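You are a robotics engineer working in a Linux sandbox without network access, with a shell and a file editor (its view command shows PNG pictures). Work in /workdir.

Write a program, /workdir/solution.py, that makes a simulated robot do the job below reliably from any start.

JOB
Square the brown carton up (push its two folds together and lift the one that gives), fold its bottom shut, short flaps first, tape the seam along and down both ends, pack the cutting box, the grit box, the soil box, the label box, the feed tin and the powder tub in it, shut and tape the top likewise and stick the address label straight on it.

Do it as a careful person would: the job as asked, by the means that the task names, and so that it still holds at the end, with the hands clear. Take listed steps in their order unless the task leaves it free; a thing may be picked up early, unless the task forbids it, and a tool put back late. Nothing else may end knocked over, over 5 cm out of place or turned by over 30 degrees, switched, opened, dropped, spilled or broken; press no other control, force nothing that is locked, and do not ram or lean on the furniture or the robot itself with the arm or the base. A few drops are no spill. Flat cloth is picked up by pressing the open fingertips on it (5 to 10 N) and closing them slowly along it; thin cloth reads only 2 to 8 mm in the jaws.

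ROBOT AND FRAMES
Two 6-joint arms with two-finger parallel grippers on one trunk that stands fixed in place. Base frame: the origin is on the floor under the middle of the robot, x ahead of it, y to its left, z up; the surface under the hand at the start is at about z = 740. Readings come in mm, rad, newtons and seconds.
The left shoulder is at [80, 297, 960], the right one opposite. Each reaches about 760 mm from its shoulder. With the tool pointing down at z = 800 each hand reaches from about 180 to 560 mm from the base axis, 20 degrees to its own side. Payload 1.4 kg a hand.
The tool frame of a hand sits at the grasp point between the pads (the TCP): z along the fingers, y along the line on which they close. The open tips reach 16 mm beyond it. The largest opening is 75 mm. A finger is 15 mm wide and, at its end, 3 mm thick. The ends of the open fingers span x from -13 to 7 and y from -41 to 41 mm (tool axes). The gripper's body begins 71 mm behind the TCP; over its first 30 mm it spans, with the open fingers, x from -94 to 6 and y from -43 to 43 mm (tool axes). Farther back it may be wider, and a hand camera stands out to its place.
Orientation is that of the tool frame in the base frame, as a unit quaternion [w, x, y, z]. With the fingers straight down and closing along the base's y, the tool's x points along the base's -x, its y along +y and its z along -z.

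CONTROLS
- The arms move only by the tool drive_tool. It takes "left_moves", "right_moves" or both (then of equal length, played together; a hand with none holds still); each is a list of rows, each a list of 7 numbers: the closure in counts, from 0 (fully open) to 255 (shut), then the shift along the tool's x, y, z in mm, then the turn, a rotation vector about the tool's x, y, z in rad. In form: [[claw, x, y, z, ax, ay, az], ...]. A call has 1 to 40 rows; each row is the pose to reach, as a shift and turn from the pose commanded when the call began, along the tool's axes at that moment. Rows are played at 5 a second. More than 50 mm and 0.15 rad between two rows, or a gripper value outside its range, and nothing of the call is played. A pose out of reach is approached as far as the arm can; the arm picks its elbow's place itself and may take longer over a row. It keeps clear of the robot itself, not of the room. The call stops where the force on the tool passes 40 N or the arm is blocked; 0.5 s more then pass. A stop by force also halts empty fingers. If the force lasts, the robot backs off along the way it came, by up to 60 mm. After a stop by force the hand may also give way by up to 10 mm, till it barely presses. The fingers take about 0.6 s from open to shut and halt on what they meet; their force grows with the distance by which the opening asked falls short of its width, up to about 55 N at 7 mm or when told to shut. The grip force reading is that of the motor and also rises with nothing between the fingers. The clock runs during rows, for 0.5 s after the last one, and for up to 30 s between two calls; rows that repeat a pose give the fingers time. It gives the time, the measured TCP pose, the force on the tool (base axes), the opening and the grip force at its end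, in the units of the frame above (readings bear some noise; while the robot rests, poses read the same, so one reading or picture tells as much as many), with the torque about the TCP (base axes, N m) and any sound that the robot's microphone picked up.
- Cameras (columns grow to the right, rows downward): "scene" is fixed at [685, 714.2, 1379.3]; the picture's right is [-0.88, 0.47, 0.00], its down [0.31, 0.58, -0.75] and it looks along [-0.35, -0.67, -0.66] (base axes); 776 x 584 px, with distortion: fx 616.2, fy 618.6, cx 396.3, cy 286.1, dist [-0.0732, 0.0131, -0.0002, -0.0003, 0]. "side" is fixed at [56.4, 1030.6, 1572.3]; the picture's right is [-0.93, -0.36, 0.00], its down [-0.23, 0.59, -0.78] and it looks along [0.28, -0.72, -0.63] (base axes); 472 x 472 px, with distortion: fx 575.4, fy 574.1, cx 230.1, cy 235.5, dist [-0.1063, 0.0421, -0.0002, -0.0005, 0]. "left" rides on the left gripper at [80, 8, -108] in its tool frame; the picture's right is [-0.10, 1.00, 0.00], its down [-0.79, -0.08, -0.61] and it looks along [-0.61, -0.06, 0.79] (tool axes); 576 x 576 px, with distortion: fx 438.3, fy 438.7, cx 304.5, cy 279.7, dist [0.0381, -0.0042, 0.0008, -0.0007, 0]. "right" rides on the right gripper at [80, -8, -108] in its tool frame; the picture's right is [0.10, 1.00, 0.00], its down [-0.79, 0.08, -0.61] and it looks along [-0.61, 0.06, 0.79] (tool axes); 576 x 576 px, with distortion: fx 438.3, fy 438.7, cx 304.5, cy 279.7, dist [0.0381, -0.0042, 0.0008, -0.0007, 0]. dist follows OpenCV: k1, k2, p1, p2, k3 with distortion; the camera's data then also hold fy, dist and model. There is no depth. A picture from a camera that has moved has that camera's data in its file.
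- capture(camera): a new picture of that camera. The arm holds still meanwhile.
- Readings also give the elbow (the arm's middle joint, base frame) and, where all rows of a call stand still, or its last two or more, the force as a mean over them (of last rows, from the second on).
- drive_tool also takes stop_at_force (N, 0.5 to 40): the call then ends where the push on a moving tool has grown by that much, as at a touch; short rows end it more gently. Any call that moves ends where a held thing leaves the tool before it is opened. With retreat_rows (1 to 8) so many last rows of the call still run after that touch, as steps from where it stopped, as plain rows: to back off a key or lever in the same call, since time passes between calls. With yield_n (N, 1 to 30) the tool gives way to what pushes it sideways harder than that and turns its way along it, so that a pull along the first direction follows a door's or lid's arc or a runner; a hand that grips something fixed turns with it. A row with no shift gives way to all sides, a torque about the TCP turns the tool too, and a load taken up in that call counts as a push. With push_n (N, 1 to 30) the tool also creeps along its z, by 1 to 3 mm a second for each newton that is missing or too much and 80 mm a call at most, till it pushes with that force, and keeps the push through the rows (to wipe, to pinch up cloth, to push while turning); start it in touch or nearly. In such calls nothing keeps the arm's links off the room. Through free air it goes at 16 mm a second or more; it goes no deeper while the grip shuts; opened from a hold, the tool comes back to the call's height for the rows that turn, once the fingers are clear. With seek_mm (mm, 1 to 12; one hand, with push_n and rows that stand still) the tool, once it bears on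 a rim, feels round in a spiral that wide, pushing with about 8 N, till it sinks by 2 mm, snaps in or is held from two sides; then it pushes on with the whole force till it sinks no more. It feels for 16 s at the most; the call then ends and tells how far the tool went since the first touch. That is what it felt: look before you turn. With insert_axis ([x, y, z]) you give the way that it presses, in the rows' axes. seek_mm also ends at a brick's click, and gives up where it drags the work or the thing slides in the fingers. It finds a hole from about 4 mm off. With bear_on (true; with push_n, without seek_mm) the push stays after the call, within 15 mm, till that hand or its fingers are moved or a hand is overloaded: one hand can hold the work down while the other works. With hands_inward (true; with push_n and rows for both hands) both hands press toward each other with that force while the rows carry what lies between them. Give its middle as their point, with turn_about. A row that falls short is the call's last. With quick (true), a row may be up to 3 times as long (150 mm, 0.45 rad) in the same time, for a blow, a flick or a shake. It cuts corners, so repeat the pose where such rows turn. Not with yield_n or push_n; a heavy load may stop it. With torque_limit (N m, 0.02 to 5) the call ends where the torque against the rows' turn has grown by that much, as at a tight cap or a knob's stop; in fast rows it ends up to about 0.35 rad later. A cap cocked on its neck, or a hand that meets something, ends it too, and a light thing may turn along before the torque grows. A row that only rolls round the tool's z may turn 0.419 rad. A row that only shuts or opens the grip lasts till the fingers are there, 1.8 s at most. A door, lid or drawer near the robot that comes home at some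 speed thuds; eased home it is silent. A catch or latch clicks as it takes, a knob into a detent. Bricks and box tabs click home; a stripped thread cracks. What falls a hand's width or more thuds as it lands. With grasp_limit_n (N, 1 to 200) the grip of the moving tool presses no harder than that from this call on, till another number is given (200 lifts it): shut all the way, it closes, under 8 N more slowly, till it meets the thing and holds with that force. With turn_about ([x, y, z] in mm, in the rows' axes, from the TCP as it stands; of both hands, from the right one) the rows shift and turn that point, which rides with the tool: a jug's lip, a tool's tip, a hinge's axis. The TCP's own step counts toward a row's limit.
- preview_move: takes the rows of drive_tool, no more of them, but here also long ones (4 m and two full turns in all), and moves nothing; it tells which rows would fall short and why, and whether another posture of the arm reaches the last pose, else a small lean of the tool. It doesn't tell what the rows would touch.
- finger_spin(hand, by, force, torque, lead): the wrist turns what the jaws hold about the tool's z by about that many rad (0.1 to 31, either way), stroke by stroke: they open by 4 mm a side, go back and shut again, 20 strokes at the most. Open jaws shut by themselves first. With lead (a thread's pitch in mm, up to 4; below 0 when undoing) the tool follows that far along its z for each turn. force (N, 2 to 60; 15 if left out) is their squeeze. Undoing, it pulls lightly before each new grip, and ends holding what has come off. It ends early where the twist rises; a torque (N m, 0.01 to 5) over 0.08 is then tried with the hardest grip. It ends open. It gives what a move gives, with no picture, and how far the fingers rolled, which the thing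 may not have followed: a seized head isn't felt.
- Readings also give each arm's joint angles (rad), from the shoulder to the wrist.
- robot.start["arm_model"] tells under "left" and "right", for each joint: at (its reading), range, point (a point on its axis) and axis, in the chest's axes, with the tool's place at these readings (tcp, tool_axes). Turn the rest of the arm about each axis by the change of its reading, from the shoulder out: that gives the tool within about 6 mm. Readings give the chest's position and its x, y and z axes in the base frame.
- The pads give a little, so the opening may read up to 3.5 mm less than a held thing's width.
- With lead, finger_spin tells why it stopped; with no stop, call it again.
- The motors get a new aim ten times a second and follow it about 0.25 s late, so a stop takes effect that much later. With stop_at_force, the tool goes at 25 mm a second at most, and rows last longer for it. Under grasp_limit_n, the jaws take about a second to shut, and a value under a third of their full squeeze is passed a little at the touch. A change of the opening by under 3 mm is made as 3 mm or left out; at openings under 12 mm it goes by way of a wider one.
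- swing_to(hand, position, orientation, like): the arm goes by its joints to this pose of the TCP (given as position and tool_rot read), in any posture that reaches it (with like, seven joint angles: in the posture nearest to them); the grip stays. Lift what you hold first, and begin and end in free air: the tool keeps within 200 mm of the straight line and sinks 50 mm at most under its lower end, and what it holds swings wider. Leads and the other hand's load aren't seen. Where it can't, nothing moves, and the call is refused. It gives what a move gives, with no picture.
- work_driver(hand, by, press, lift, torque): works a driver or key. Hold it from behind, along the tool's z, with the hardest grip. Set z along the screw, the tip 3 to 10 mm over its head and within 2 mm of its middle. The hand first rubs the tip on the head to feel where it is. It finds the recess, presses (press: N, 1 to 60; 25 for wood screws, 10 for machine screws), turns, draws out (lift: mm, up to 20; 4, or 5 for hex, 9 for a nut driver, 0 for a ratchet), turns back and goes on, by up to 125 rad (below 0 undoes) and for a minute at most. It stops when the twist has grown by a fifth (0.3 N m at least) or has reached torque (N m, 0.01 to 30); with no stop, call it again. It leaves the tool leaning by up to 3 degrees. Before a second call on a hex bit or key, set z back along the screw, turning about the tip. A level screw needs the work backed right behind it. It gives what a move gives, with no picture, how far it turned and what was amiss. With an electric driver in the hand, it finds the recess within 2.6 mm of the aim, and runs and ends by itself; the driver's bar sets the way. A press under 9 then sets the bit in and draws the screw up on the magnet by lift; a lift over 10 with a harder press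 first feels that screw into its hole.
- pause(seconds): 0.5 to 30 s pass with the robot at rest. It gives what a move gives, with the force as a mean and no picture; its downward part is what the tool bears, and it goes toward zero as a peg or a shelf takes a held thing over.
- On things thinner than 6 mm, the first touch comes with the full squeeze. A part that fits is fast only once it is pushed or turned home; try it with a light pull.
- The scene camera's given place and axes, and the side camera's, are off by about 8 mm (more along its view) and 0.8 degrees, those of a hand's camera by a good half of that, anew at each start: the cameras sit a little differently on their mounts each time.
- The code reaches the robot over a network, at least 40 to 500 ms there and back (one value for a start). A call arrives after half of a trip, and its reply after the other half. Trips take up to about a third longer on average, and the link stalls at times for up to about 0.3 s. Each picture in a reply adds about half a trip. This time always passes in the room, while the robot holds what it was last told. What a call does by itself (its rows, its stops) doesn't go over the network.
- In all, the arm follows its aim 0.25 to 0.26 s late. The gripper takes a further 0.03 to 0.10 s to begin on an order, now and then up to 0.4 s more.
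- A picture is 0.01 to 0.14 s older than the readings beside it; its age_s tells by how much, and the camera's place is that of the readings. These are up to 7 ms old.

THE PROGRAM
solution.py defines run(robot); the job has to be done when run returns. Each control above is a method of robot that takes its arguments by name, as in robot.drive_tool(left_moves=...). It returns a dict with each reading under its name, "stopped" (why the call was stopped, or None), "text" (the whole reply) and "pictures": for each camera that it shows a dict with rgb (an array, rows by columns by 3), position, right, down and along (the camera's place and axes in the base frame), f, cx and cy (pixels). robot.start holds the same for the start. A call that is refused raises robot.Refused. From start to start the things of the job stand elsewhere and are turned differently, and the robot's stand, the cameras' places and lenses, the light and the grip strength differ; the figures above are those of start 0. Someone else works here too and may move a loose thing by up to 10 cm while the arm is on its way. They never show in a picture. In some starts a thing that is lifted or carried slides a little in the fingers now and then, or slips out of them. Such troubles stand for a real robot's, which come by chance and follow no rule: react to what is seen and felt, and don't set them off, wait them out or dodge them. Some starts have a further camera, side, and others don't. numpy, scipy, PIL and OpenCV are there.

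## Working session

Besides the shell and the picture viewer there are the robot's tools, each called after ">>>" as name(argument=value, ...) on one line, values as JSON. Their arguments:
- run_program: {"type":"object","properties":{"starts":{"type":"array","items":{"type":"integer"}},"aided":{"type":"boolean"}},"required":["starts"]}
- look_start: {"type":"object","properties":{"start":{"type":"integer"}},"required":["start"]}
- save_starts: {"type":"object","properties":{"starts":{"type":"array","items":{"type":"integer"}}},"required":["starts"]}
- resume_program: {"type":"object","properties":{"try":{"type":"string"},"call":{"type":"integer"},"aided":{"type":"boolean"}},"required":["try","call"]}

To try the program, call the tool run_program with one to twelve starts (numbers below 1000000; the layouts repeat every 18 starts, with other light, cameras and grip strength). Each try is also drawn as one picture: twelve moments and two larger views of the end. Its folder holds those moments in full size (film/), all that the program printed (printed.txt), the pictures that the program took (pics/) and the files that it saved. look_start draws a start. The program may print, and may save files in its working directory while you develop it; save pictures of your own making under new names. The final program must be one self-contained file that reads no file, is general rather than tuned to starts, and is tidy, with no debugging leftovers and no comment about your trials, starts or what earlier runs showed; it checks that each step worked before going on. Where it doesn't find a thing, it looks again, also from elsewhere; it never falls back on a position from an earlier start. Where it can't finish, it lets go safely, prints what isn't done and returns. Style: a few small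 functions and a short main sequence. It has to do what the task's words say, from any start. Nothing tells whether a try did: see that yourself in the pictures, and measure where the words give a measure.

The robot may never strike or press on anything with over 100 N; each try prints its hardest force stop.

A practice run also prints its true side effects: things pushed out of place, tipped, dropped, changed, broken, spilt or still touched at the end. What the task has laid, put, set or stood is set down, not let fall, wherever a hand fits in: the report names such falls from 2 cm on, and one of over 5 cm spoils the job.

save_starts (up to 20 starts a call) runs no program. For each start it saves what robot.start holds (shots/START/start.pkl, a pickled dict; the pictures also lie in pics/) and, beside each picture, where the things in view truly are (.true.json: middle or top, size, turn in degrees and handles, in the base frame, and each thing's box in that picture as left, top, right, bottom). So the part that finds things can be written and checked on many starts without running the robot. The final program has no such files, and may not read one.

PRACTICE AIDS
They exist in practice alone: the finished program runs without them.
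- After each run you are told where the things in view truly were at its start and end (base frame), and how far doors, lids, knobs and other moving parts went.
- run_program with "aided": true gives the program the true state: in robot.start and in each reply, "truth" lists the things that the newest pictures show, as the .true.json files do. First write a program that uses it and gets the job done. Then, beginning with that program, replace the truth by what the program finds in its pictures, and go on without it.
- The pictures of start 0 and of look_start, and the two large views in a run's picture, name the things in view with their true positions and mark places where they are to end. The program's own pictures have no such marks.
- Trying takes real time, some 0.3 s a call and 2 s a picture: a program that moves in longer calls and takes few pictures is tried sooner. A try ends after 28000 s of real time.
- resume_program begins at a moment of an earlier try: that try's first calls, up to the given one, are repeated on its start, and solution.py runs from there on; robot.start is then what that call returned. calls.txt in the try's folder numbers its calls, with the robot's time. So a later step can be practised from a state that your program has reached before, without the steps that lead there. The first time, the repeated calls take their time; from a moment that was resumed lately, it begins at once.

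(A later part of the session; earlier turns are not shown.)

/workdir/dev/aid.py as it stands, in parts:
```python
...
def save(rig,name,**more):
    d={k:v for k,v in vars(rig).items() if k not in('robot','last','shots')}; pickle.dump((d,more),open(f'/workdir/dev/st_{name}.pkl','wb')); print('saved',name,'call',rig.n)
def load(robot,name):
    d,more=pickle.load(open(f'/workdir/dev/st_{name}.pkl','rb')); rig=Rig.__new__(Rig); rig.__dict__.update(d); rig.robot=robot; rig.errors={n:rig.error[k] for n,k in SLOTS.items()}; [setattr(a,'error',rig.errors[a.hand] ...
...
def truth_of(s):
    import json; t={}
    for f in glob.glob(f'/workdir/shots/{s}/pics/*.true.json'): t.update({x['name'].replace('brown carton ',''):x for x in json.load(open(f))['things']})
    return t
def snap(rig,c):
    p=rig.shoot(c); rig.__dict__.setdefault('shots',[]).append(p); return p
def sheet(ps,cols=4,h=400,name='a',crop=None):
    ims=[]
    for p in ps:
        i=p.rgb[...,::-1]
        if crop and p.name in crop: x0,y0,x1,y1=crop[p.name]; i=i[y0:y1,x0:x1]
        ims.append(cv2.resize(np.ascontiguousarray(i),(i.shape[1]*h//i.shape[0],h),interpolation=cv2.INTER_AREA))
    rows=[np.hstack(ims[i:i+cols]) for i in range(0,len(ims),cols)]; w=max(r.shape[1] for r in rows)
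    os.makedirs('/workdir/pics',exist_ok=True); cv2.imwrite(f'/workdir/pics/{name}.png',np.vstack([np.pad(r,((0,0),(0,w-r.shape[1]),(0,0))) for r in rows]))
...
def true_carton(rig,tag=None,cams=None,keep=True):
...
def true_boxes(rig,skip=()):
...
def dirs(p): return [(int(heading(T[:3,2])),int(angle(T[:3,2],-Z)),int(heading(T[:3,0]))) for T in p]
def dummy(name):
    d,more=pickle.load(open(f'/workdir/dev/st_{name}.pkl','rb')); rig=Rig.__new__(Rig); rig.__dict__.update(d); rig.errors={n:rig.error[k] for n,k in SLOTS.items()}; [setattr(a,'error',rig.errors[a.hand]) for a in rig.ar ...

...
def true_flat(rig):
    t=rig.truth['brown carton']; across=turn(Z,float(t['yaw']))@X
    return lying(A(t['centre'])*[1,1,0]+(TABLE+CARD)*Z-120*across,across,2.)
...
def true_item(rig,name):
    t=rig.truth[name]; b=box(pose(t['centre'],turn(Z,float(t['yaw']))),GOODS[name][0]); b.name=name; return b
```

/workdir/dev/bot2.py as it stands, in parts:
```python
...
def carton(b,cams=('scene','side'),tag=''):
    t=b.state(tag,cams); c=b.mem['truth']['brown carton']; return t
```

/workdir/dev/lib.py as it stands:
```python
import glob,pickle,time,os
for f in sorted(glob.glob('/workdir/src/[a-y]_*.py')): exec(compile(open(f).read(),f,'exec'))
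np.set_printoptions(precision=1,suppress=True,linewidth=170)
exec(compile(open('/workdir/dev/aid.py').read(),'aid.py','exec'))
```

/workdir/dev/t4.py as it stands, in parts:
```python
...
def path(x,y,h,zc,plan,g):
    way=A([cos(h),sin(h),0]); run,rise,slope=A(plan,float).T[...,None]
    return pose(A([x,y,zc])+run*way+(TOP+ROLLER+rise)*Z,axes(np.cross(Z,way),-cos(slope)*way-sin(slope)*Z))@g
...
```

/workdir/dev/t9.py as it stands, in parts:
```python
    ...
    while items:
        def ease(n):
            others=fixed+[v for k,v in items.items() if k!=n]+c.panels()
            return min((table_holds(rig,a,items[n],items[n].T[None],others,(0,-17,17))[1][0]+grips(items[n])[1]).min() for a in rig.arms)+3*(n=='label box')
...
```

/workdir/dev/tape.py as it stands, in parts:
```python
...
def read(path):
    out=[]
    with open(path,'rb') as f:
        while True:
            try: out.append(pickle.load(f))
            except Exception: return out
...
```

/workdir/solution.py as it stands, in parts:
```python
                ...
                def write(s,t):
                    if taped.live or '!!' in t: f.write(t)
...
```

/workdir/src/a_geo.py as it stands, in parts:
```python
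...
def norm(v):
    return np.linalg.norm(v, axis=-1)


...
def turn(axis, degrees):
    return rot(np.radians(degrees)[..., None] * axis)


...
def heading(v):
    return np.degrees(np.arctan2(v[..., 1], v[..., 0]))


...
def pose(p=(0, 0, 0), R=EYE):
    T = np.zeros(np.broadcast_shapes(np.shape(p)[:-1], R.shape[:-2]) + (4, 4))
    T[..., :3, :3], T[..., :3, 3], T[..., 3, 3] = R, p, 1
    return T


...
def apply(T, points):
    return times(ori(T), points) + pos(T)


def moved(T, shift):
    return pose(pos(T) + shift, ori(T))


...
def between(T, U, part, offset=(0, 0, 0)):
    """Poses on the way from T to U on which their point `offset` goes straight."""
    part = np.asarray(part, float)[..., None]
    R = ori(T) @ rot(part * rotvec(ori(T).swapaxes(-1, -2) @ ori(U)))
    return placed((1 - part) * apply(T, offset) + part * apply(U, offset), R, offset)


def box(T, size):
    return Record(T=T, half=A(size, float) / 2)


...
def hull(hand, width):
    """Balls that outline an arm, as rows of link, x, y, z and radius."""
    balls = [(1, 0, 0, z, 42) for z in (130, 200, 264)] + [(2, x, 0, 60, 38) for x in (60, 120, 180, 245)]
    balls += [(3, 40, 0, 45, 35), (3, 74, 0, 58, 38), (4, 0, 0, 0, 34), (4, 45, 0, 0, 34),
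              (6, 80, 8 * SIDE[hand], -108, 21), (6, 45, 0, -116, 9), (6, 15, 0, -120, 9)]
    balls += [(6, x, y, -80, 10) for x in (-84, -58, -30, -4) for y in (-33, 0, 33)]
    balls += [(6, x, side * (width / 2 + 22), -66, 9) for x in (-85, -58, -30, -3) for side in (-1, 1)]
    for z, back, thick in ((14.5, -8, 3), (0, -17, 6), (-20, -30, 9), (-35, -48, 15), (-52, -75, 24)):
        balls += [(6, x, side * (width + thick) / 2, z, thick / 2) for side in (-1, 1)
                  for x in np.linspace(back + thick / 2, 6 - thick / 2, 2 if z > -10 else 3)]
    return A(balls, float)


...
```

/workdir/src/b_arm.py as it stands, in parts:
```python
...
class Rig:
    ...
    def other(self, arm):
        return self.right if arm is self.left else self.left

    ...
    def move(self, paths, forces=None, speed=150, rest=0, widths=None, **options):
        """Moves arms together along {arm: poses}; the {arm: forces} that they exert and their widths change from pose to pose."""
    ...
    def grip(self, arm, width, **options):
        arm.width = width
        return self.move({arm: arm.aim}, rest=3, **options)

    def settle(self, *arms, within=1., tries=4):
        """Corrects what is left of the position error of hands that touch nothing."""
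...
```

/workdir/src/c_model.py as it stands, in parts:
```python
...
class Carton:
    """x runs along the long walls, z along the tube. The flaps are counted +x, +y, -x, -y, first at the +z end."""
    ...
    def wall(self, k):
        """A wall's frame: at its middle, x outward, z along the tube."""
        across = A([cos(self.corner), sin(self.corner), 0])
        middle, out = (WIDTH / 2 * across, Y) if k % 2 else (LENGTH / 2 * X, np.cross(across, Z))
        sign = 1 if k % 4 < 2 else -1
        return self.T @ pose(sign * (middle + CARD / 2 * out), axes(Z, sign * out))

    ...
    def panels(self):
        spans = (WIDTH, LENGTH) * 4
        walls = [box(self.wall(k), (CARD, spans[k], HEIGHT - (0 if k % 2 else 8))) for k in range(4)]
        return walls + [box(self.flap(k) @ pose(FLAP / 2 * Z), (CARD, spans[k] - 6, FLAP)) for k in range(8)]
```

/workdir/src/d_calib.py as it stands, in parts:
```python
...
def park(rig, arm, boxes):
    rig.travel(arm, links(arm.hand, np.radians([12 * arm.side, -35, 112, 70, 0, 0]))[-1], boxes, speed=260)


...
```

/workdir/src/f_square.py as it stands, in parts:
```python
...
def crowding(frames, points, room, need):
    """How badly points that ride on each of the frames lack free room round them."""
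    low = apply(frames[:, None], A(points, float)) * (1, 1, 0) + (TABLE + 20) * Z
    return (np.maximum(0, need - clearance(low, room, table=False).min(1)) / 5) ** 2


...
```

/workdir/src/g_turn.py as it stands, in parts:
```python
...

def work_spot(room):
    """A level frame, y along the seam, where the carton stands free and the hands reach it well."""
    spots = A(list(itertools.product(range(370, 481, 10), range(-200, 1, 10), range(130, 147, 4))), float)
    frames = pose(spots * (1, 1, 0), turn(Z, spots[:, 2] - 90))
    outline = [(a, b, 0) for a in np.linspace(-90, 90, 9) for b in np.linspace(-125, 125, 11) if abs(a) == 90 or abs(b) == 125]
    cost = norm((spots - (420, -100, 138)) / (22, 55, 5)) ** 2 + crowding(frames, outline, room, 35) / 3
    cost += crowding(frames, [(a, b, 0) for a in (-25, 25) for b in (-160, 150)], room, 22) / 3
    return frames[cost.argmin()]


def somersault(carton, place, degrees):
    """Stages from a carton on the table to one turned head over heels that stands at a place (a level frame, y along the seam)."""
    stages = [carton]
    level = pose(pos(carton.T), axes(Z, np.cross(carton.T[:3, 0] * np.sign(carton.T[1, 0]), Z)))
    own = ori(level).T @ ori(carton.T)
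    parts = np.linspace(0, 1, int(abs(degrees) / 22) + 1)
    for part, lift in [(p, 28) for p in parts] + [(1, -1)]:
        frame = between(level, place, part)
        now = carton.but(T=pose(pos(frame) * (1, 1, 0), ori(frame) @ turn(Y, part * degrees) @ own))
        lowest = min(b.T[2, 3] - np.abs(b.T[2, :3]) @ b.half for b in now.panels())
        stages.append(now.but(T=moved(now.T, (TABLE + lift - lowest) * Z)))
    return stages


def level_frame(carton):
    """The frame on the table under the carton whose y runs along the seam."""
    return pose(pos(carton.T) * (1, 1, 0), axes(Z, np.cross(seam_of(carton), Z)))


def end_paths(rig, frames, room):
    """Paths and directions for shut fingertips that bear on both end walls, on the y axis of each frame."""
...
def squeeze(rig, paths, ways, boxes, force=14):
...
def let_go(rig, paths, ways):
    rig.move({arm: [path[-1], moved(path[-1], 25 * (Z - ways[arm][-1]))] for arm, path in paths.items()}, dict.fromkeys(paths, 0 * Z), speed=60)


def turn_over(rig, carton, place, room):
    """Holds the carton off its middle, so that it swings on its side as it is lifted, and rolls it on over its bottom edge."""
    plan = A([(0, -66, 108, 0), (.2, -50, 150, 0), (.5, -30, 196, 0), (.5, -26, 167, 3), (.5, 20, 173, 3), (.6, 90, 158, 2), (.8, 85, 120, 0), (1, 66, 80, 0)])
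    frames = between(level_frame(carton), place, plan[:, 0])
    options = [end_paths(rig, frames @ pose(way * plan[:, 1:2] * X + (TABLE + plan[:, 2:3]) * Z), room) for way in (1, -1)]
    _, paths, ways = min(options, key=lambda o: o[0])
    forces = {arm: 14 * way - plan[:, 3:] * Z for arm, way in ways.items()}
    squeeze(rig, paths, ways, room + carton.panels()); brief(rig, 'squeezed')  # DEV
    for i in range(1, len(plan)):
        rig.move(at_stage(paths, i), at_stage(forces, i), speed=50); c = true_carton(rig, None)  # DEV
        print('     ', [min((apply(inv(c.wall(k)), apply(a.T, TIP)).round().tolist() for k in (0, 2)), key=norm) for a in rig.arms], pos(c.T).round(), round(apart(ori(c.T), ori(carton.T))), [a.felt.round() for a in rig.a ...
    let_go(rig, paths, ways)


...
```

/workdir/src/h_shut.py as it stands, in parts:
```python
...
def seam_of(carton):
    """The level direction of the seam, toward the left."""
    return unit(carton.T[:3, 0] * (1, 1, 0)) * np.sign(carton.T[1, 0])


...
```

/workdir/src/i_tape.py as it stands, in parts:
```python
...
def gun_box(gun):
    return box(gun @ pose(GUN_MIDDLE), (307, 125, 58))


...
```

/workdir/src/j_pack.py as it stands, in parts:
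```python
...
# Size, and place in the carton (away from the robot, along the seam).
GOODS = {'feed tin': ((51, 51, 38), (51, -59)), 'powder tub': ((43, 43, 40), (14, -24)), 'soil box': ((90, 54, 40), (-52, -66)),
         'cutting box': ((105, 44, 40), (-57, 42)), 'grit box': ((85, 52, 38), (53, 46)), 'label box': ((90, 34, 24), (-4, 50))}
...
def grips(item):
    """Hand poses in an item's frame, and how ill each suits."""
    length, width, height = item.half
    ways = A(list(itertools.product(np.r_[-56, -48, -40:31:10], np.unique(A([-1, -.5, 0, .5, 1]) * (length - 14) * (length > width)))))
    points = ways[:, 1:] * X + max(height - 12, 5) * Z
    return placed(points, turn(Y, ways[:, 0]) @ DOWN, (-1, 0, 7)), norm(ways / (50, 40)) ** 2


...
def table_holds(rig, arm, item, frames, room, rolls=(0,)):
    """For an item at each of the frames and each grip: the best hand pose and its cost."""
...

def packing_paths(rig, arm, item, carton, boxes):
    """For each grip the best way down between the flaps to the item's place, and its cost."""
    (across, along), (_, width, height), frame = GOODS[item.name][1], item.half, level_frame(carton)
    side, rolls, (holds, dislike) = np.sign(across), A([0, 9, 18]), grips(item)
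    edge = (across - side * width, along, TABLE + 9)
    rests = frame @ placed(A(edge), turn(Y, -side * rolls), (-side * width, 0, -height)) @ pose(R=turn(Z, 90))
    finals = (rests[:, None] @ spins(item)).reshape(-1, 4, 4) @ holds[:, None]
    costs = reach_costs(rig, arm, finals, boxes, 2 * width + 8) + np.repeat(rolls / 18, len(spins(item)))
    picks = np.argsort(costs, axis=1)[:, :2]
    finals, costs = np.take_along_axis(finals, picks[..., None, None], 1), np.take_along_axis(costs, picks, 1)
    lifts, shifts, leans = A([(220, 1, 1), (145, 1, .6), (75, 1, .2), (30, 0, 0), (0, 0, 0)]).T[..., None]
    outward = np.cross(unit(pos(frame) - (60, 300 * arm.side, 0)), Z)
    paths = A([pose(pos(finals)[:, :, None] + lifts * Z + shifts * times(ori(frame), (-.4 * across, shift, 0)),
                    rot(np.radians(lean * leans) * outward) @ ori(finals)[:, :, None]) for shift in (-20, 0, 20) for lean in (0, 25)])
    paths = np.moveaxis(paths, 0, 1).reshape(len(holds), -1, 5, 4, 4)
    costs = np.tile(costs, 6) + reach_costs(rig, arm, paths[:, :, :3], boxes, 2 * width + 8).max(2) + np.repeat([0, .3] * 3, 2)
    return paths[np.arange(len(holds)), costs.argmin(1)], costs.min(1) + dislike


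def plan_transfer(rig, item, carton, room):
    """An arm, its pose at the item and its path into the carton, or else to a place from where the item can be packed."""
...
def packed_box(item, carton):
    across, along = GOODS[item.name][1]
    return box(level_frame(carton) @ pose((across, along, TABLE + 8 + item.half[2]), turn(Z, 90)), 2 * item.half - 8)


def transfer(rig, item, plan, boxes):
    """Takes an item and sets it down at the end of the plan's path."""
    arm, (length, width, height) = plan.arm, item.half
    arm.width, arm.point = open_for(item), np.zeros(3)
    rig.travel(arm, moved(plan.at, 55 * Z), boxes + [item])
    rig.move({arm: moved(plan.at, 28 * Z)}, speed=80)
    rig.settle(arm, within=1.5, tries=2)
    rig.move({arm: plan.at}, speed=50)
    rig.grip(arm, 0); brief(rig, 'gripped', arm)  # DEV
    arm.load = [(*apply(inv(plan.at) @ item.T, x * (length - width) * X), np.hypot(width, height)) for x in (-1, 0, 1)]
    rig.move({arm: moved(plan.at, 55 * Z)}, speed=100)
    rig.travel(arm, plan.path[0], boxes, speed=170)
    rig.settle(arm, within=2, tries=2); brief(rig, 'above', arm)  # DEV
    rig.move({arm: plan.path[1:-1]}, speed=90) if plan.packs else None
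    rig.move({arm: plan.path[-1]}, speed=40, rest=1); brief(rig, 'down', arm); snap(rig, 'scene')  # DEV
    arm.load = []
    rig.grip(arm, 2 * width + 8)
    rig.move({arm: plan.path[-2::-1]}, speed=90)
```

```bash
cd /workdir; python - <<'E'
s=open('src/g_turn.py').read()
a=s.index("def work_spot"); b=s.index("def somersault")
s=s[:a]+'''TAPING = Record(place=A([420, -100, 138]), slack=(22, 55, 5), gap=35)
PACKING = Record(place=A([350, -20, 124]), slack=(30, 50, 12), gap=55)


def work_spot(wish, room):
    """A level frame, y along the seam, near a wished place and heading, where the carton stands free."""
    spots = wish.place + A(list(itertools.product(range(-50, 71, 10), range(-180, 101, 10), range(-8, 9, 4))), float)
    frames = pose(spots * (1, 1, 0), turn(Z, spots[:, 2] - 90))
    outline = [(a, b, 0) for a in np.linspace(-90, 90, 9) for b in np.linspace(-125, 125, 11) if abs(a) == 90 or abs(b) == 125]
    cost = norm((spots - wish.place) / wish.slack) ** 2 + crowding(frames, outline, room, wish.gap) / 3
    cost += crowding(frames, [(a, b, 0) for a in (-25, 25) for b in (-160, 150)], room, 22) / 3
    return frames[cost.argmin()]


'''+s[b:]
a=s.index("def turn_over")
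s=s[:a]+'''def slide(rig, carton, place, room):
    """Slides the standing carton to a place, between the fingertips of both hands."""
    frames = between(level_frame(carton), place, (0, .5, 1))
    _, paths, ways = end_paths(rig, moved(frames, (TABLE + 70) * Z), room)
    squeeze(rig, paths, ways, room + carton.panels(), 9)
    rig.move(paths, {arm: 9 * way for arm, way in ways.items()}, speed=60)
    rig.settle(*rig.arms, within=3, tries=2)
    let_go(rig, paths, ways)
    return carton.but(T=place @ inv(frames[0]) @ carton.T)


'''+s[a:]
open('src/g_turn.py','w').write(s)
s=open('src/j_pack.py').read()
a=s.index("def transfer")
s=s[:a]+'''def easiest(rig, items, boxes):
    """The item that is easiest to take; the label box fits best between the others."""
    def cost(item):
        others = boxes + [other for other in items if other is not item]
        return min((table_holds(rig, arm, item, item.T[None], others, (0, -17, 17))[1][0] + grips(item)[1]).min()
                   for arm in rig.arms) + 3 * (item.name == 'label box')
    return min(items, key=cost)


'''+s[a:]
open('src/j_pack.py','w').write(s)
E
grep -n "def park" -A14 src/d_calib.py
cat > dev/exp.py <<'E'
from lib import *
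REPLAY=False
def run(robot):
    rig,m=load(robot,'open'); c=m.c; rig.shots=[]; rig.hush=True
    c=true_carton(rig,'start'); fixed=true_boxes(rig,tuple(GOODS)+('green tape gun',))+[gun_box(m.gun)]; items=[true_item(rig,n) for n in GOODS]
    place=work_spot(PACKING,fixed+items); print(pos(place),heading(place[:3,1]))
    slide(rig,c,place,fixed+items); c=true_carton(rig,'slid'); print(heading(seam_of(c)))
    save(rig,'topack',c=c,gun=m.gun,home=m.home)
    park(rig,rig.right,fixed+items+c.panels())
    while items:
        it=easiest(rig,items,fixed+c.panels()); items=[i for i in items if i is not it]
        for tries in range(2):
            pl=plan_transfer(rig,it,c,fixed+items); print(it.name,pl.arm.hand,round(pl.cost),pl.packs,dirs([pl.at,pl.path[-1]]))
            park(rig,rig.other(pl.arm),fixed+items+[it]+c.panels())
            transfer(rig,it,pl,fixed+items+c.panels()); c=true_carton(rig,'after',keep=False); it=true_item(rig,it.name)
            print('   in carton',apply(inv(level_frame(c)),pos(it.T)).round(),'want',GOODS[it.name][1],round(heading(it.T[:3,0])-heading(seam_of(c))))
            if pl.packs: break
        fixed.append(packed_box(it,c))
    park(rig,rig.left,fixed+c.panels()); snap(rig,'scene'); snap(rig,'side')
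    save(rig,'packed',c=c,gun=m.gun,home=m.home)
    sheet(rig.shots[-8:],cols=4,h=330,crop={'scene':(200,100,620,460)})
E
rm -f dev/log* pics/a.png
```

```text
187:def park(rig, arm, boxes):
188-    rig.travel(arm, links(arm.hand, np.radians([12 * arm.side, -35, 112, 70, 0, 0]))[-1], boxes, speed=260)
189-
190-
191-def survey(rig):
192-    """Pictures of the table from all cameras, with the hands in many postures well above it."""
193-    unknown, shots = [box(pose((450, 0, 790)), (900, 1600, 140)), box(pose((780, 0, 900)), (400, 1600, 400))], []
194-    park(rig, rig.left, unknown)
195-    for arm in (rig.right, rig.left):
196-        for q in np.radians(SURVEY[arm.hand]):
197-            rig.travel(arm, links(arm.hand, q)[-1], unknown, speed=260, rest=1)
198-            shots.append(rig.shoot(arm.hand))
199-        park(rig, arm, unknown)
200-    return shots + [rig.shoot(name) for name in rig.fixed]
```

>>> resume_program(try="075_start0", call=217, aided=true)

```text
start 0: the program ran to its end; ended at 484 s after 121 calls; force stops 0; side effects: pk cutting broken; cutting box was let fall 3 cm into its place; picture: runs/077_start0/film.png
truly, at the start (base frame, mm): brown carton middle [429.0, 21.0, 742.0], turned -90.0 degrees; cutting box middle [272.0, 385.0, 760.0], turned 95.0 degrees; brown carton inside top [384.0, 21.0, 828.0], turned -90.0 degrees; grit box middle [316.0, 240.0, 759.0], turned 174.0 degrees; soil box middle [412.0, 363.0, 760.0], turned -18.0 degrees; label box middle [443.0, 209.0, 752.0], turned 26.0 degrees; feed tin middle [526.0, 367.0, 759.0], turned 14.0 degrees; powder tub middle [561.0, 184.0, 760.0], turned 93.0 degrees; address label middle [611.0, -191.0, 815.0], turned -98.0 degrees; brown carton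 front bottom flap middle [335.0, 22.0, 742.0], turned to 0.0 degrees (shut 90.0, open 0.0); brown carton left bottom flap middle [339.0, 57.0, 749.0], turned to 0.0 degrees (shut 90.0, open 0.0); brown carton back bottom flap middle [334.0, -148.0, 752.0], turned to 0.0 degrees (shut 90.0, open 0.0); brown carton left wall middle [429.0, 56.0, 749.0], turned to 2.0 degrees (shut 90.0, open 0.0); brown carton back wall middle [428.0, -149.0, 752.0], turned to 178.0 degrees (shut 90.0, open 0.0); brown carton left top flap middle [519.0, 56.0, 749.0], turned to 0.0 degrees (shut 90.0, open 0.0); brown carton front top flap middle [523.0, 21.0, 742.0], turned to 0.0 degrees (shut 90.0, open 0.0)
truly, at the end (base frame, mm): brown carton middle [425.0, 31.0, 792.0], turned -56.0 degrees; address label middle [611.0, -191.0, 815.0], turned -98.0 degrees; brown carton left top flap middle [291.0, 75.0, 881.0], turned to 15.2 degrees (shut 90.0, open 0.0); brown carton back top flap middle [280.0, -64.0, 886.0], turned to 0.4 degrees (shut 90.0, open 0.0); brown carton right top flap middle [420.0, -118.0, 882.0], turned to 0.0 degrees (shut 90.0, open 0.0); green tape gun middle [393.0, -445.0, 769.0], turned 38.0 degrees; brown carton left wall middle [285.0, 85.0, 792.0], turned to 90.2 degrees (shut 90.0, open 0.0); brown carton back wall middle [280.0, -64.0, 792.0], turned to 89.8 degrees (shut 90.0, open 0.0); brown carton right wall middle [419.0, -118.0, 792.0], turned to 90.2 degrees (shut 90.0, open 0.0); brown carton front top flap middle [424.0, 31.0, 886.0], turned to 0.7 degrees (shut 90.0, open 0.0); brown carton left bottom flap middle [308.0, 49.0, 746.0], turned to 89.9 degrees (shut 90.0, open 0.0); brown carton back bottom flap middle [315.0, -40.0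, 742.0], turned to 90.1 degrees (shut 90.0, open 0.0)
truly, parts that move: brown carton front bottom flap turns from 90 (shut) to 0 (open) degrees: 0 at the start, 0 to 90.7 on the way, 90.5 at the end; brown carton left bottom flap turns from 90 (shut) to 0 (open) degrees: 0 at the start, 0 to 96.8 on the way, 89.9 at the end; brown carton back bottom flap turns from 90 (shut) to 0 (open) degrees: 0 at the start, 0 to 90.2 on the way, 90.1 at the end; brown carton left wall turns from 90 (shut) to 0 (open) degrees: 2 at the start, 2 to 90.2 on the way, 90.2 at the end; brown carton back wall turns from 90 (shut) to 0 (open) degrees: 178 at the start, 89.8 to 178 on the way, 89.8 at the end; brown carton left top flap turns from 90 (shut) to 0 (open) degrees: 0 at the start, -4.4 to 34.7 on the way, 15.2 at the end; brown carton front top flap turns from 90 (shut) to 0 (open) degrees: 0 at the start, 0 to 0.7 on the way, 0.7 at the end; brown carton right top flap turns from 90 (shut) to 0 (open) degrees: 0 at the start, 0 to 0 on the way, 0 at the end
```

```bash
cd /workdir; cat dev/log*.txt
```

```text
tape 100454_0 replays 0
start [219 294s] at [390. -79. 792.] x [ 75. -66.  -0.] z [  -0.   -0. -100.] corner 90 [98. 90. 97. 91.  0.  0.  0.  0.]
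[350. -20.   0.] 123.99999999993679
   end left 1.5 [(-69, 48, 52), (-69, 48, 52), (-69, 48, 52)]
   end right 2.2 [(87, 53, -155), (87, 53, -155), (87, 53, -155)]
slid [230 309s] at [352. -17. 792.] x [ 56. -83.   0.] z [  -0.   -0. -100.] corner 90 [98. 90. 96. 91.  0.  0.  0.  0.]
123.93887231154947
saved topack call 230
feed tin left 3 True [(-26, 40, 153), (-19, 48, 127)]
gripped [238 324s] l [520. 368. 772.] e[-1. -1.  1.] r0 F[-1. -0.  1.] w50
above [242 331s] l [ 398.  -50. 1003.] e[ 1.  2. -3.] r1 F[ 1. -3. -1.] w50
down [244 336s] l [416. -43. 792.] e[ 2. -3.  6.] r1 F[-1.  2.  3.] w50
after [249 341s] at [352. -17. 792.] x [ 56. -83.  -0.] z [  -0.   -0. -100.] corner 90 [95. 90. 96. 91.  0.  0.  0.  1.]
   in carton [ 44. -63. 771.] want (51, -59) -121
powder tub left 2 True [(-107, 10, 72), (-14, 13, 122)]
gripped [256 352s] l [561. 184. 773.] e[-1. -2. -2.] r1 F[-2.  1.  1.] w42
above [259 357s] l [ 366.  -33. 1007.] e[-0.  1.  0.] r0 F[ 0. -2.  1.] w42
down [261 362s] l [370. -29. 790.] e[-1.  1.  3.] r0 F[-1. -1.  2.] w42
after [266 367s] at [352. -17. 792.] x [ 56. -83.  -0.] z [  -0.   -0. -100.] corner 90 [95. 90. 94. 90.  0.  0.  0.  1.]
   in carton [ 10. -14. 768.] want (14, -24) 22
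soil box left 8 True [(-17, 10, 162), (-116, 20, 127)]
gripped [273 378s] l [379. 372. 771.] e[-2. -1. -4.] r0 F[-1.  0.  2.] w52
above [276 384s] l [ 355.  -56. 1009.] e[ 1. -1. -1.] r0 F[ 0. -1.  0.] w52
down [278 388s] l [336. -65. 790.] e[-1.  1. -1.] r0 F[ 1. -1.  1.] w52
after [283 393s] at [352. -17. 792.] x [ 56. -83.  -0.] z [  -0.   -0. -100.] corner 90 [95. 90. 94. 90.  0.  0.  0.  1.]
   in carton [-47. -64. 769.] want (-52, -66) -182
cutting box left 9 True [(0, 0, -85), (-146, 18, 123)]
gripped [290 406s] l [272. 364. 774.] e[-2. -1. -1.] r0 F[-0.  0.  2.] w36
above [293 414s] l [ 299.   22. 1009.] e[1. 0. 0.] r0 F[-2.  3. -1.] w36
down [295 419s] l [275.  18. 811.] e[-4.  8. 22.] r2 F[ 2.  1. 12.] w36
after [300 424s] at [352. -17. 792.] x [ 56. -83.   0.] z [  -0.   -0. -100.] corner 90 [95. 90. 90. 90.  0.  0.  0.  1.]
   in carton [-55.  65. 768.] want (-57, 42) -181
grit box left 8 True [(-6, 20, 173), (-15, 26, 117)]
gripped [307 435s] l [311. 238. 771.] e[-3.  2. -2.] r0 F[-1. -0.  1.] w52
above [311 442s] l [ 341.   36. 1006.] e[-0.  0. -2.] r0 F[ 0. -2. -1.] w52
down [313 446s] l [376.  27. 817.] e[ 17. -20.  30.] r6 F[-4.  0. 17.] w52
after [318 451s] at [352. -16. 792.] x [ 55. -83.  -0.] z [  -0.    0. -100.] corner 90 [95. 90. 90. 90.  0.  0. 15.  1.]
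   in carton [ 49.  18. 790.] want (53, 46) -8
label box left 22 True [(0, 0, -154), (0, 0, 123)]
gripped [324 462s] l [441. 209. 762.] e[-1.  0. -2.] r0 F[-1.  0.  1.] w31
above [328 470s] l [323.  25. 993.] e[ 1.  0. -0.] r0 F[ 1. -1. -0.] w31
down [330 474s] l [322.  23. 805.] e[ 1. -1. 32.] r1 F[ 1. -0. 18.] w31
after [335 480s] at [352. -16. 792.] x [ 55. -83.  -0.] z [  -0.    0. -100.] corner 90 [95. 90. 90. 90.  0.  0. 15.  1.]
   in carton [ -1.  52. 777.] want (-4, 50) -186
saved packed call 338
```

View /workdir/pics/a.png

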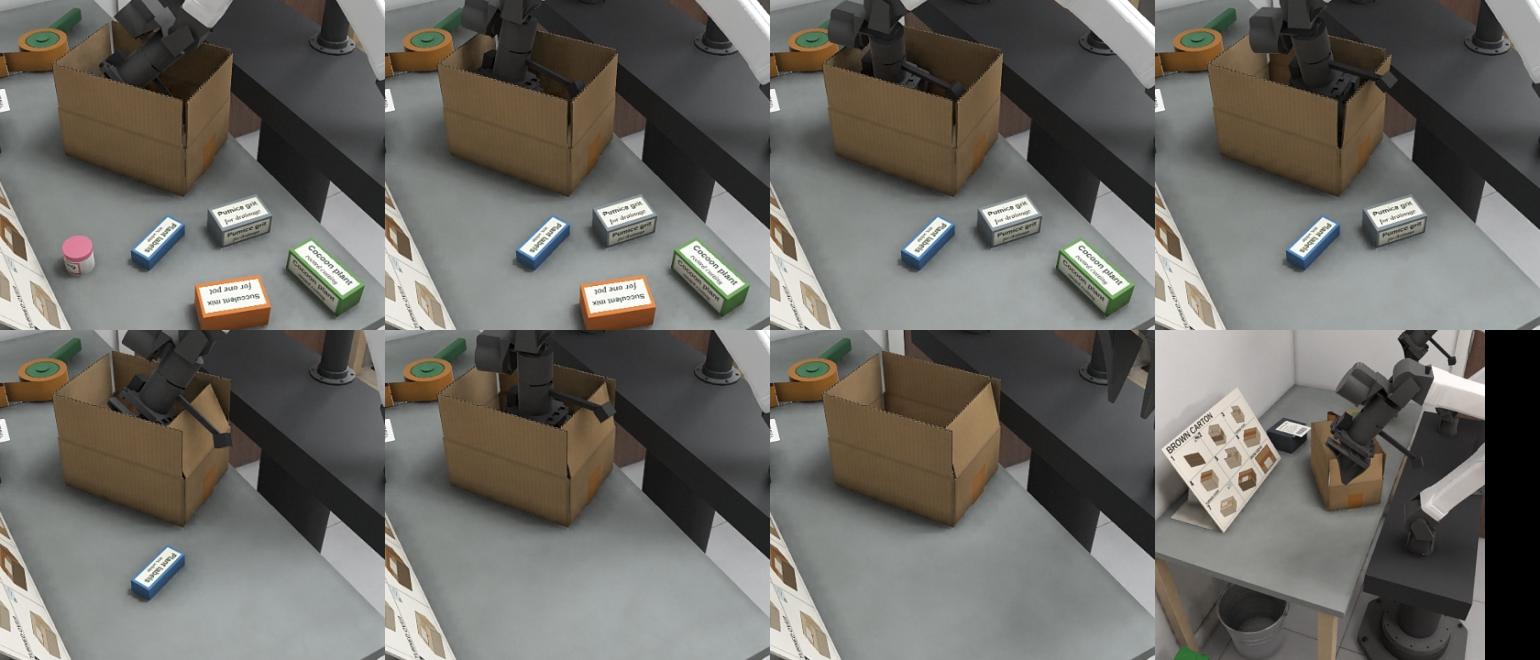

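```bash
cd /workdir; python - <<'E'
s=open('src/j_pack.py').read()
a=s.index("GOODS = {"); b=s.index("BEYOND")
s=s[:a]+'''GOODS = {'feed tin': ((51, 51, 38), (53, -61)), 'powder tub': ((43, 43, 40), (9, -32)), 'soil box': ((90, 54, 40), (-52, -66)),
         'cutting box': ((105, 44, 40), (-57, 38)), 'grit box': ((85, 52, 38), (53, 24)), 'label box': ((90, 34, 24), (-4, 38))}
'''+s[b:]
s=s.replace("def packing_paths(",'''def shaft(carton):
    """Thick walls round the inside of the open carton."""
    return [box(carton.wall(k) @ pose((15 - CARD / 2, 0, np.sign(carton.T[2, 2]) * FLAP / 2)), (30, (WIDTH, LENGTH)[k % 2], HEIGHT + FLAP))
            for k in range(4)]


def packing_paths(''')
s=s.replace("packing_paths(rig, arm, item, carton, boxes)\n        k","packing_paths(rig, arm, item, carton, room + shaft(carton))\n        k")
s=s.replace("rig.grip(arm, 0); brief","rig.grip(arm, 0, grasp_limit_n=9); brief")
s=s.replace("rig.grip(arm, 2 * width + 8)","rig.grip(arm, 2 * width + 8, grasp_limit_n=200)")
s=s.replace("3 * (item.name == 'label box')","3 * (item.name in ('label box', 'powder tub'))")
s=s.replace("the label box fits best between the others","the narrow ones fit best between the others")
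open('src/j_pack.py','w').write(s)
s=open('src/a_geo.py').read()
s=s.replace("(6, 45, 0, -116, 9), (6, 15, 0, -120, 9)]","(6, 52, 0, -115, 9), (6, 36, 0, -117, 9), (6, 20, 0, -120, 9)]")
open('src/a_geo.py','w').write(s)
s=open('dev/t9.py').read()
a=s.index("        def ease"); b=s.index("        for tries")
s=s[:a]+"        it=easiest(rig,list(items.values()),fixed+c.panels()); n=it.name; del items[n]\n"+s[b:]
open('dev/t9.py','w').write(s)
E
cd dev; export OMP_NUM_THREADS=1 OPENBLAS_NUM_THREADS=1; (python t9.py 0 1 2 3 4 5 6 7 8 > o1 &  python t9.py 9 10 11 12 13 14 15 16 17 > o2; wait); cat o1 o2
```

```text
0 [350. -20.] 120  feed:l2/40 soil:l7/20 cutt:l9/0 grit:l7/10 powd:l5/30 labe:l9/0> labe:r6/20 2.0s
1 [350. -20.] 120  soil:l7/20 cutt:l9/0 grit:l7/10 feed:l2/40 labe:l9/0> labe:r6/20 powd:l5/30 2.1s
2 [350. -30.] 120  feed:l2/40 soil:l7/20 cutt:l9/0 grit:l7/10 labe:l9/0> labe:r6/20 powd:l4/30 2.1s
3 [350. -30.] 120  feed:l2/40 soil:l7/20 cutt:l9/0 grit:l8/10 powd:l4/30 labe:l9/0> labe:r6/20 2.0s
4 [340. -40.] 128  cutt:l9/0 grit:l6/10 feed:l5/48 soil:l8/30 labe:l11/0> labe:r8/20 powd:l4/30 2.0s
5 [340. -40.] 128  cutt:l9/0 grit:l6/10 soil:l6/20 feed:l2/40 labe:l11/0> labe:r8/20 powd:l4/30 2.0s
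6 [350. -20.] 120  feed:l2/40 soil:l7/20 grit:r9/0 cutt:l12/10 powd:l5/30 labe:l9/0> labe:r6/20 2.1s
7 [360. -30.] 120  soil:l7/20 cutt:l9/0 grit:l7/10 feed:l2/40 powd:l4/30 labe:r8/10 1.5s
8 [340. -30.] 128  feed:l2/40 soil:l6/20 cutt:l9/0 grit:l7/10 labe:l11/0> labe:r8/20 powd:l5/30 1.9s
9 [350. -20.] 120  soil:l7/20 cutt:l9/0 grit:l7/10 feed:l2/40 labe:l11/40> labe:r7/30 powd:l12/56 1.9s
10 [ 350. -170.] 120  feed:l3/40 cutt:r26/48 soil:l7/30 grit:r6/0 labe:l25/0> labe:r22/10 powd:l8/48> powd:l4/30 2.6s
11 [350. -90.] 120  feed:l2/40 soil:l7/20 grit:l8/10 cutt:l9/10 powd:l8/-30> powd:l4/30 labe:r9/10 2.2s
12 [360. -60.] 120  feed:l2/40 soil:l7/20 cutt:l9/10 grit:l7/10 labe:r9/20 powd:l4/30 1.5s
13 [ 330. -180.] 128  cutt:l28/0> cutt:r25/-20 grit:r8/10 feed:l3/40 labe:r23/10 soil:l12/30 powd:l8/48> powd:l4/30 2.9s
14 [ 360. -120.] 120  cutt:l16/10 grit:r8/20 soil:l7/20 feed:l2/40 powd:l4/30 labe:l24/0> labe:r21/10 2.4s
15 [ 340. -140.] 120  feed:l2/40 soil:l7/20 grit:l10/-10> grit:r7/0 cutt:l19/-30> cutt:l16/10 powd:l4/30 labe:r22/10 2.9s
16 [350. -20.] 120  feed:l2/40 cutt:l9/0 grit:l7/10 soil:l8/20 labe:l9/0> labe:r6/20 powd:r8/40 1.7s
17 [350. -20.] 120  feed:l2/40 soil:l7/20 cutt:l9/0 grit:l7/10 powd:l5/30 labe:l9/0> labe:r6/20 1.8s
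```

```bash
cd /workdir/dev; cat > t10.py <<'E'
from plan18 import *
rig,m=dummy('open'); rig.error[:]=0
for p in ((350,-20,120),(350,-90,120),(350,-170,120),(350,-170,100),(400,-170,110),(400,-170,90),(350,-170,135),(400,-100,138),(400,-100,110),(400,-50,110)):
    P=pose((p[0],p[1],0),turn(Z,p[2]-90.))
    c=Carton(P@pose((0,0,792.),turn(Z,-90.)@turn(X,180.)),flaps=[90]*4+[0]*4); out=''
    for n,(sz,_) in GOODS.items():
        it=box(pose(),sz); it.name=n
        out+=f' {n[:4]} '+'/'.join('%2.0f'%packing_paths(rig,a,it,c,shaft(c))[1].min() for a in rig.arms)
    print(p,out)
E
python t10.py
```

```text
(350, -20, 120)  feed  2/ 3 powd  0/ 2 soil  7/30 cutt  9/26 grit  7/ 7 labe 23/ 6
(350, -90, 120)  feed  2/ 3 powd  1/ 1 soil  7/29 cutt  9/26 grit  7/ 7 labe 23/ 8
(350, -170, 120)  feed  3/ 3 powd  3/ 1 soil  7/29 cutt 43/25 grit 37/ 6 labe 43/22
(350, -170, 100)  feed  2/ 3 powd  3/ 1 soil  8/28 cutt 43/25 grit 37/ 6 labe 43/ 6
(400, -170, 110)  feed  3/ 3 powd  4/ 1 soil  9/28 cutt 43/25 grit 44/ 7 labe 46/21
(400, -170, 90)  feed  3/ 3 powd  4/ 3 soil 10/26 cutt 45/26 grit 37/ 6 labe 46/ 3
(350, -170, 135)  feed  3/ 3 powd  3/ 1 soil  8/30 cutt 42/25 grit 41/ 6 labe 43/ 8
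(400, -100, 138)  feed  3/ 3 powd  1/ 1 soil  7/31 cutt 16/26 grit 37/ 7 labe 30/ 9
(400, -100, 110)  feed  2/ 3 powd  1/ 2 soil  7/30 cutt 39/25 grit  7/ 7 labe 30/ 7
(400, -50, 110)  feed  2/ 3 powd  1/ 3 soil  6/30 cutt  9/27 grit  6/ 7 labe 23/ 5
```

```bash
cd /workdir; sed -n 1,60p src/d_calib.py; cat > dev/t10.py <<'E'
from lib import *
import json
ims=[]
for s in (0,6,10,13,14,17):
    st=pickle.load(open(f'/workdir/shots/{s}/start.pkl','rb')); out=np.zeros((275,450,3),np.uint8)
    for name in ('side','scene'):
        if name not in st['pictures']: continue
        p=st['pictures'][name]; R=A([p['right'],p['down'],p['along']])
        xs,ys=np.meshgrid(np.arange(1100,0,-4.),np.arange(900,-900,-4.),indexing='ij'); P=np.stack([xs,ys,xs*0+740],-1).reshape(-1,3)
        c=(P-p['position'])@R.T; uv=cv2.projectPoints(c,np.zeros(3),np.zeros(3),A([[p['f'],0,p['cx']],[0,p.get('fy',p['f']),p['cy']],[0,0,1.]]),A(p.get('dist',[0]*5),float))[0].reshape(275,450,2).astype(np.float32)
        im=cv2.remap(p['rgb'][...,::-1].copy(),uv[...,0],uv[...,1],1); m=im.any(-1); out[m]=im[m]
    for y in range(-800,801,200): cv2.line(out,((900-y)//4,0),((900-y)//4,275),(0,255,255) if y else (0,0,255))
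    for x in range(200,1001,200): cv2.line(out,(0,(1100-x)//4),(450,(1100-x)//4),(0,255,255))
    ims.append(out)
cv2.imwrite('/workdir/pics/a.png',np.vstack([np.hstack(ims[:3]),np.hstack(ims[3:])]))
E
cd dev; python t10.py
```

```text
# ---------------------------------------------------------------- cameras, and what they tell about the arms' errors

def nudge(x):
    return pose(x[..., :3], rot(x[..., 3:6]))


class Shot:
    """A picture with the place of its camera."""

    def __init__(self, rig, name, picture):
        self.name, self.rgb, self.error = name, picture['rgb'], rig.errors[name]
        self.K = A([[picture['f'], 0, picture['cx']], [0, picture.get('fy', picture['f']), picture['cy']], [0, 0, 1]])
        self.dist = A(picture.get('dist', [0] * 5), float)
        self.seat = pose(picture['position'], np.column_stack([picture[k] for k in ('right', 'down', 'along')]))
        if name in HANDS:
            arm = getattr(rig, name)
            self.q, self.seat, self.opening = arm.bent, inv(arm.read) @ self.seat, arm.opening
        self.T = self.place(self.error)

    def place(self, error):
        if self.name not in HANDS:
            return self.seat @ nudge(error)
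        return moved(links(self.name, self.q + error[..., :6])[-1], error[..., 6:9]) @ nudge(error[..., 9:]) @ self.seat

    def rays(self, pixels):
        flat = cv2.undistortPoints(A(pixels, float).reshape(-1, 1, 2), self.K, self.dist).reshape(-1, 2)
        return np.c_[flat, np.ones(len(flat))]

    def project(self, points):
        """Pixels of points; those behind the camera or far to its side come out beyond the picture."""
        x, y, z = np.moveaxis((points - pos(self.T)) @ ori(self.T), -1, 0)
        x, y = np.clip([x / np.maximum(z, 1), y / np.maximum(z, 1)], -1.2, 1.2)
        (k1, k2, p1, p2, k3), r = self.dist, x * x + y * y
        radial = 1 + r * (k1 + r * (k2 + r * k3))
        bent = np.stack([x * radial + 2 * p1 * x * y + p2 * (r + 2 * x * x), y * radial + 2 * p2 * x * y + p1 * (r + 2 * y * y)], -1)
        return np.where(z[..., None] > 1, bent * np.diag(self.K)[:2] + self.K[:2, 2], -99)

    def on_level(self, pixels, height):
        ways = self.rays(pixels) @ ori(self.T).T
        return pos(self.T) + ways * ((height - self.T[2, 3]) / np.minimum(ways[:, 2], -1e-3))[:, None]


def find_features(shots):
    sift = cv2.SIFT_create(1500, contrastThreshold=.02)
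    for s in shots:
        mask = np.full(s.rgb.shape[:2], 255, np.uint8)
        if s.name in HANDS:
            fingers = np.percentile([t.rgb.mean(2) for t in shots if t.name == s.name], 85, axis=0) < 100
            fingers[:200], fingers[480:] = False, True
            mask[ndimage.maximum_filter(fingers, 15)] = 0
        points, looks = sift.detectAndCompute(cv2.cvtColor(s.rgb, cv2.COLOR_RGB2GRAY), mask)
        s.spots, s.looks = s.rays(A([p.pt for p in points]) - .25), np.sqrt(looks / looks.sum(1, keepdims=True))


def cross_rays(origins, ways, groups):
    """For each group of rays the point nearest to them all."""
    across = EYE - unit(ways)[:, :, None] * unit(ways)[:, None]
    left, right = np.zeros((groups.max() + 1, 3, 3)), np.zeros((groups.max() + 1, 3))
```

View /workdir/pics/a.png

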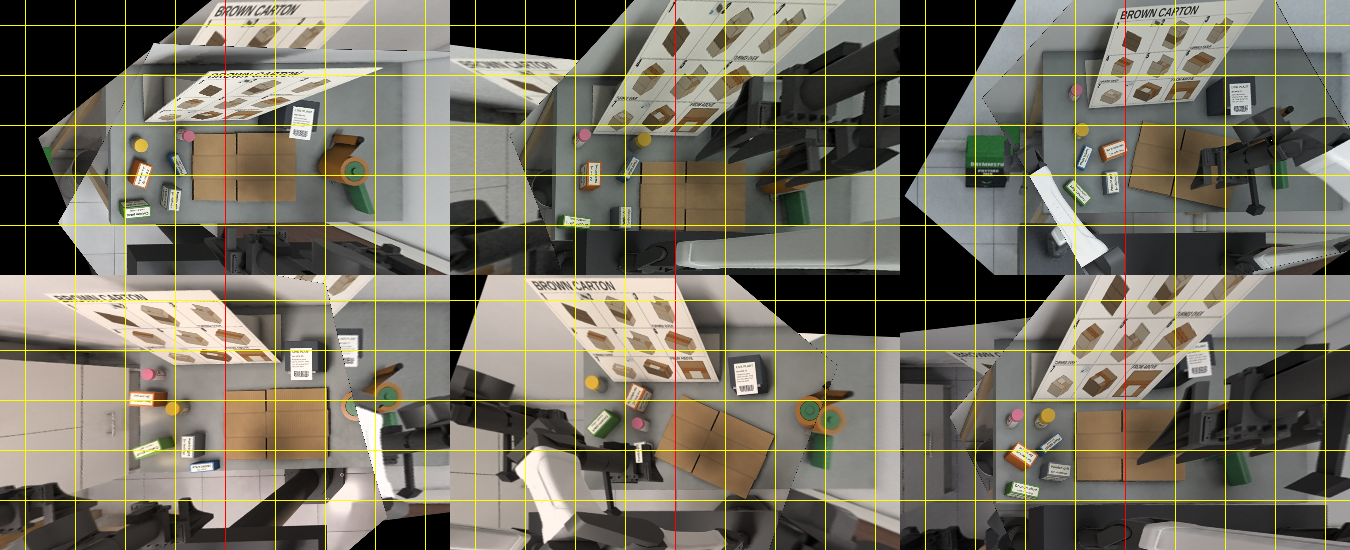

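```bash
cd /workdir/dev; cat > t10.py <<'E'
from lib import *
import json
ims=[]
for s in range(18):
    st=pickle.load(open(f'/workdir/shots/{s}/start.pkl','rb')); out=np.zeros((120,450,3),np.uint8)
    for name in ('side','scene'):
        if name not in st['pictures']: continue
        p=st['pictures'][name]; R=A([p['right'],p['down'],p['along']])
        xs,ys=np.meshgrid(np.arange(480,120,-3.),np.arange(600,-750,-3.),indexing='ij'); P=np.stack([xs,ys,xs*0+740],-1).reshape(-1,3)
        c=(P-p['position'])@R.T; uv=cv2.projectPoints(c,np.zeros(3),np.zeros(3),A([[p['f'],0,p['cx']],[0,p.get('fy',p['f']),p['cy']],[0,0,1.]]),A(p.get('dist',[0]*5),float))[0].reshape(120,450,2).astype(np.float32)
        im=cv2.remap(p['rgb'][...,::-1].copy(),uv[...,0],uv[...,1],1); m=im.any(-1); out[m]=im[m]
    for y in range(-600,601,200): cv2.line(out,((600-y)//3,0),((600-y)//3,12),(0,255,255) if y else (0,0,255))
    for x in range(150,451,50):
        for u in (0,150,300): cv2.line(out,(u,(480-x)//3),(u+(14 if x%100==0 else 6),(480-x)//3),(0,255,255))
    cv2.putText(out,str(s),(18,14),0,.5,(0,0,255)); ims.append(np.pad(out,((0,4),(0,4),(0,0))))
    t=truth_of(s); f=true_flat(Record(truth=t)); bs=true_boxes(Record(truth=t))+f.panels()
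    P=np.vstack([apply(b.T,A(list(itertools.product((-1,1),repeat=3)))*b.half) for b in bs]); print(s,P[:,0].min().round(),P[:,1].max().round(),A(st['pictures']['scene']['position']).round(),'side' in st['pictures'],end=' | ')
cv2.imwrite('/workdir/pics/a.png',np.vstack([np.hstack(ims[i:i+3]) for i in range(0,18,3)]))
E
python t10.py
```

```text
0 246.0 439.0 [ 685.  714. 1379.] True | 1 196.0 427.0 [ 594. -621. 1433.] True | 2 189.0 367.0 [ 442. -686. 1467.] True | 3 213.0 418.0 [  52.  725. 1353.] True | 4 277.0 357.0 [ 227. -630. 1477.] True | 5 205.0 404.0 [ 105. -574. 1457.] True | 6 180.0 464.0 [  66.  822. 1355.] True | 7 203.0 442.0 [ 700.  537. 1604.] True | 8 268.0 446.0 [ 378.  740. 1483.] True | 9 265.0 434.0 [ 278. -515. 1612.] True | 10 253.0 245.0 [ 187.  492. 1662.] True | 11 167.0 397.0 [ 244. -667. 1450.] True | 12 258.0 403.0 [ 240. -541. 1521.] True | 13 350.0 303.0 [ 667. -738. 1475.] True | 14 205.0 328.0 [ 215. -590. 1609.] True | 15 163.0 368.0 [ 508.  654. 1469.] True | 16 246.0 400.0 [  70.  902. 1688.] True | 17 203.0 490.0 [  68.  828. 1326.] True | 
```

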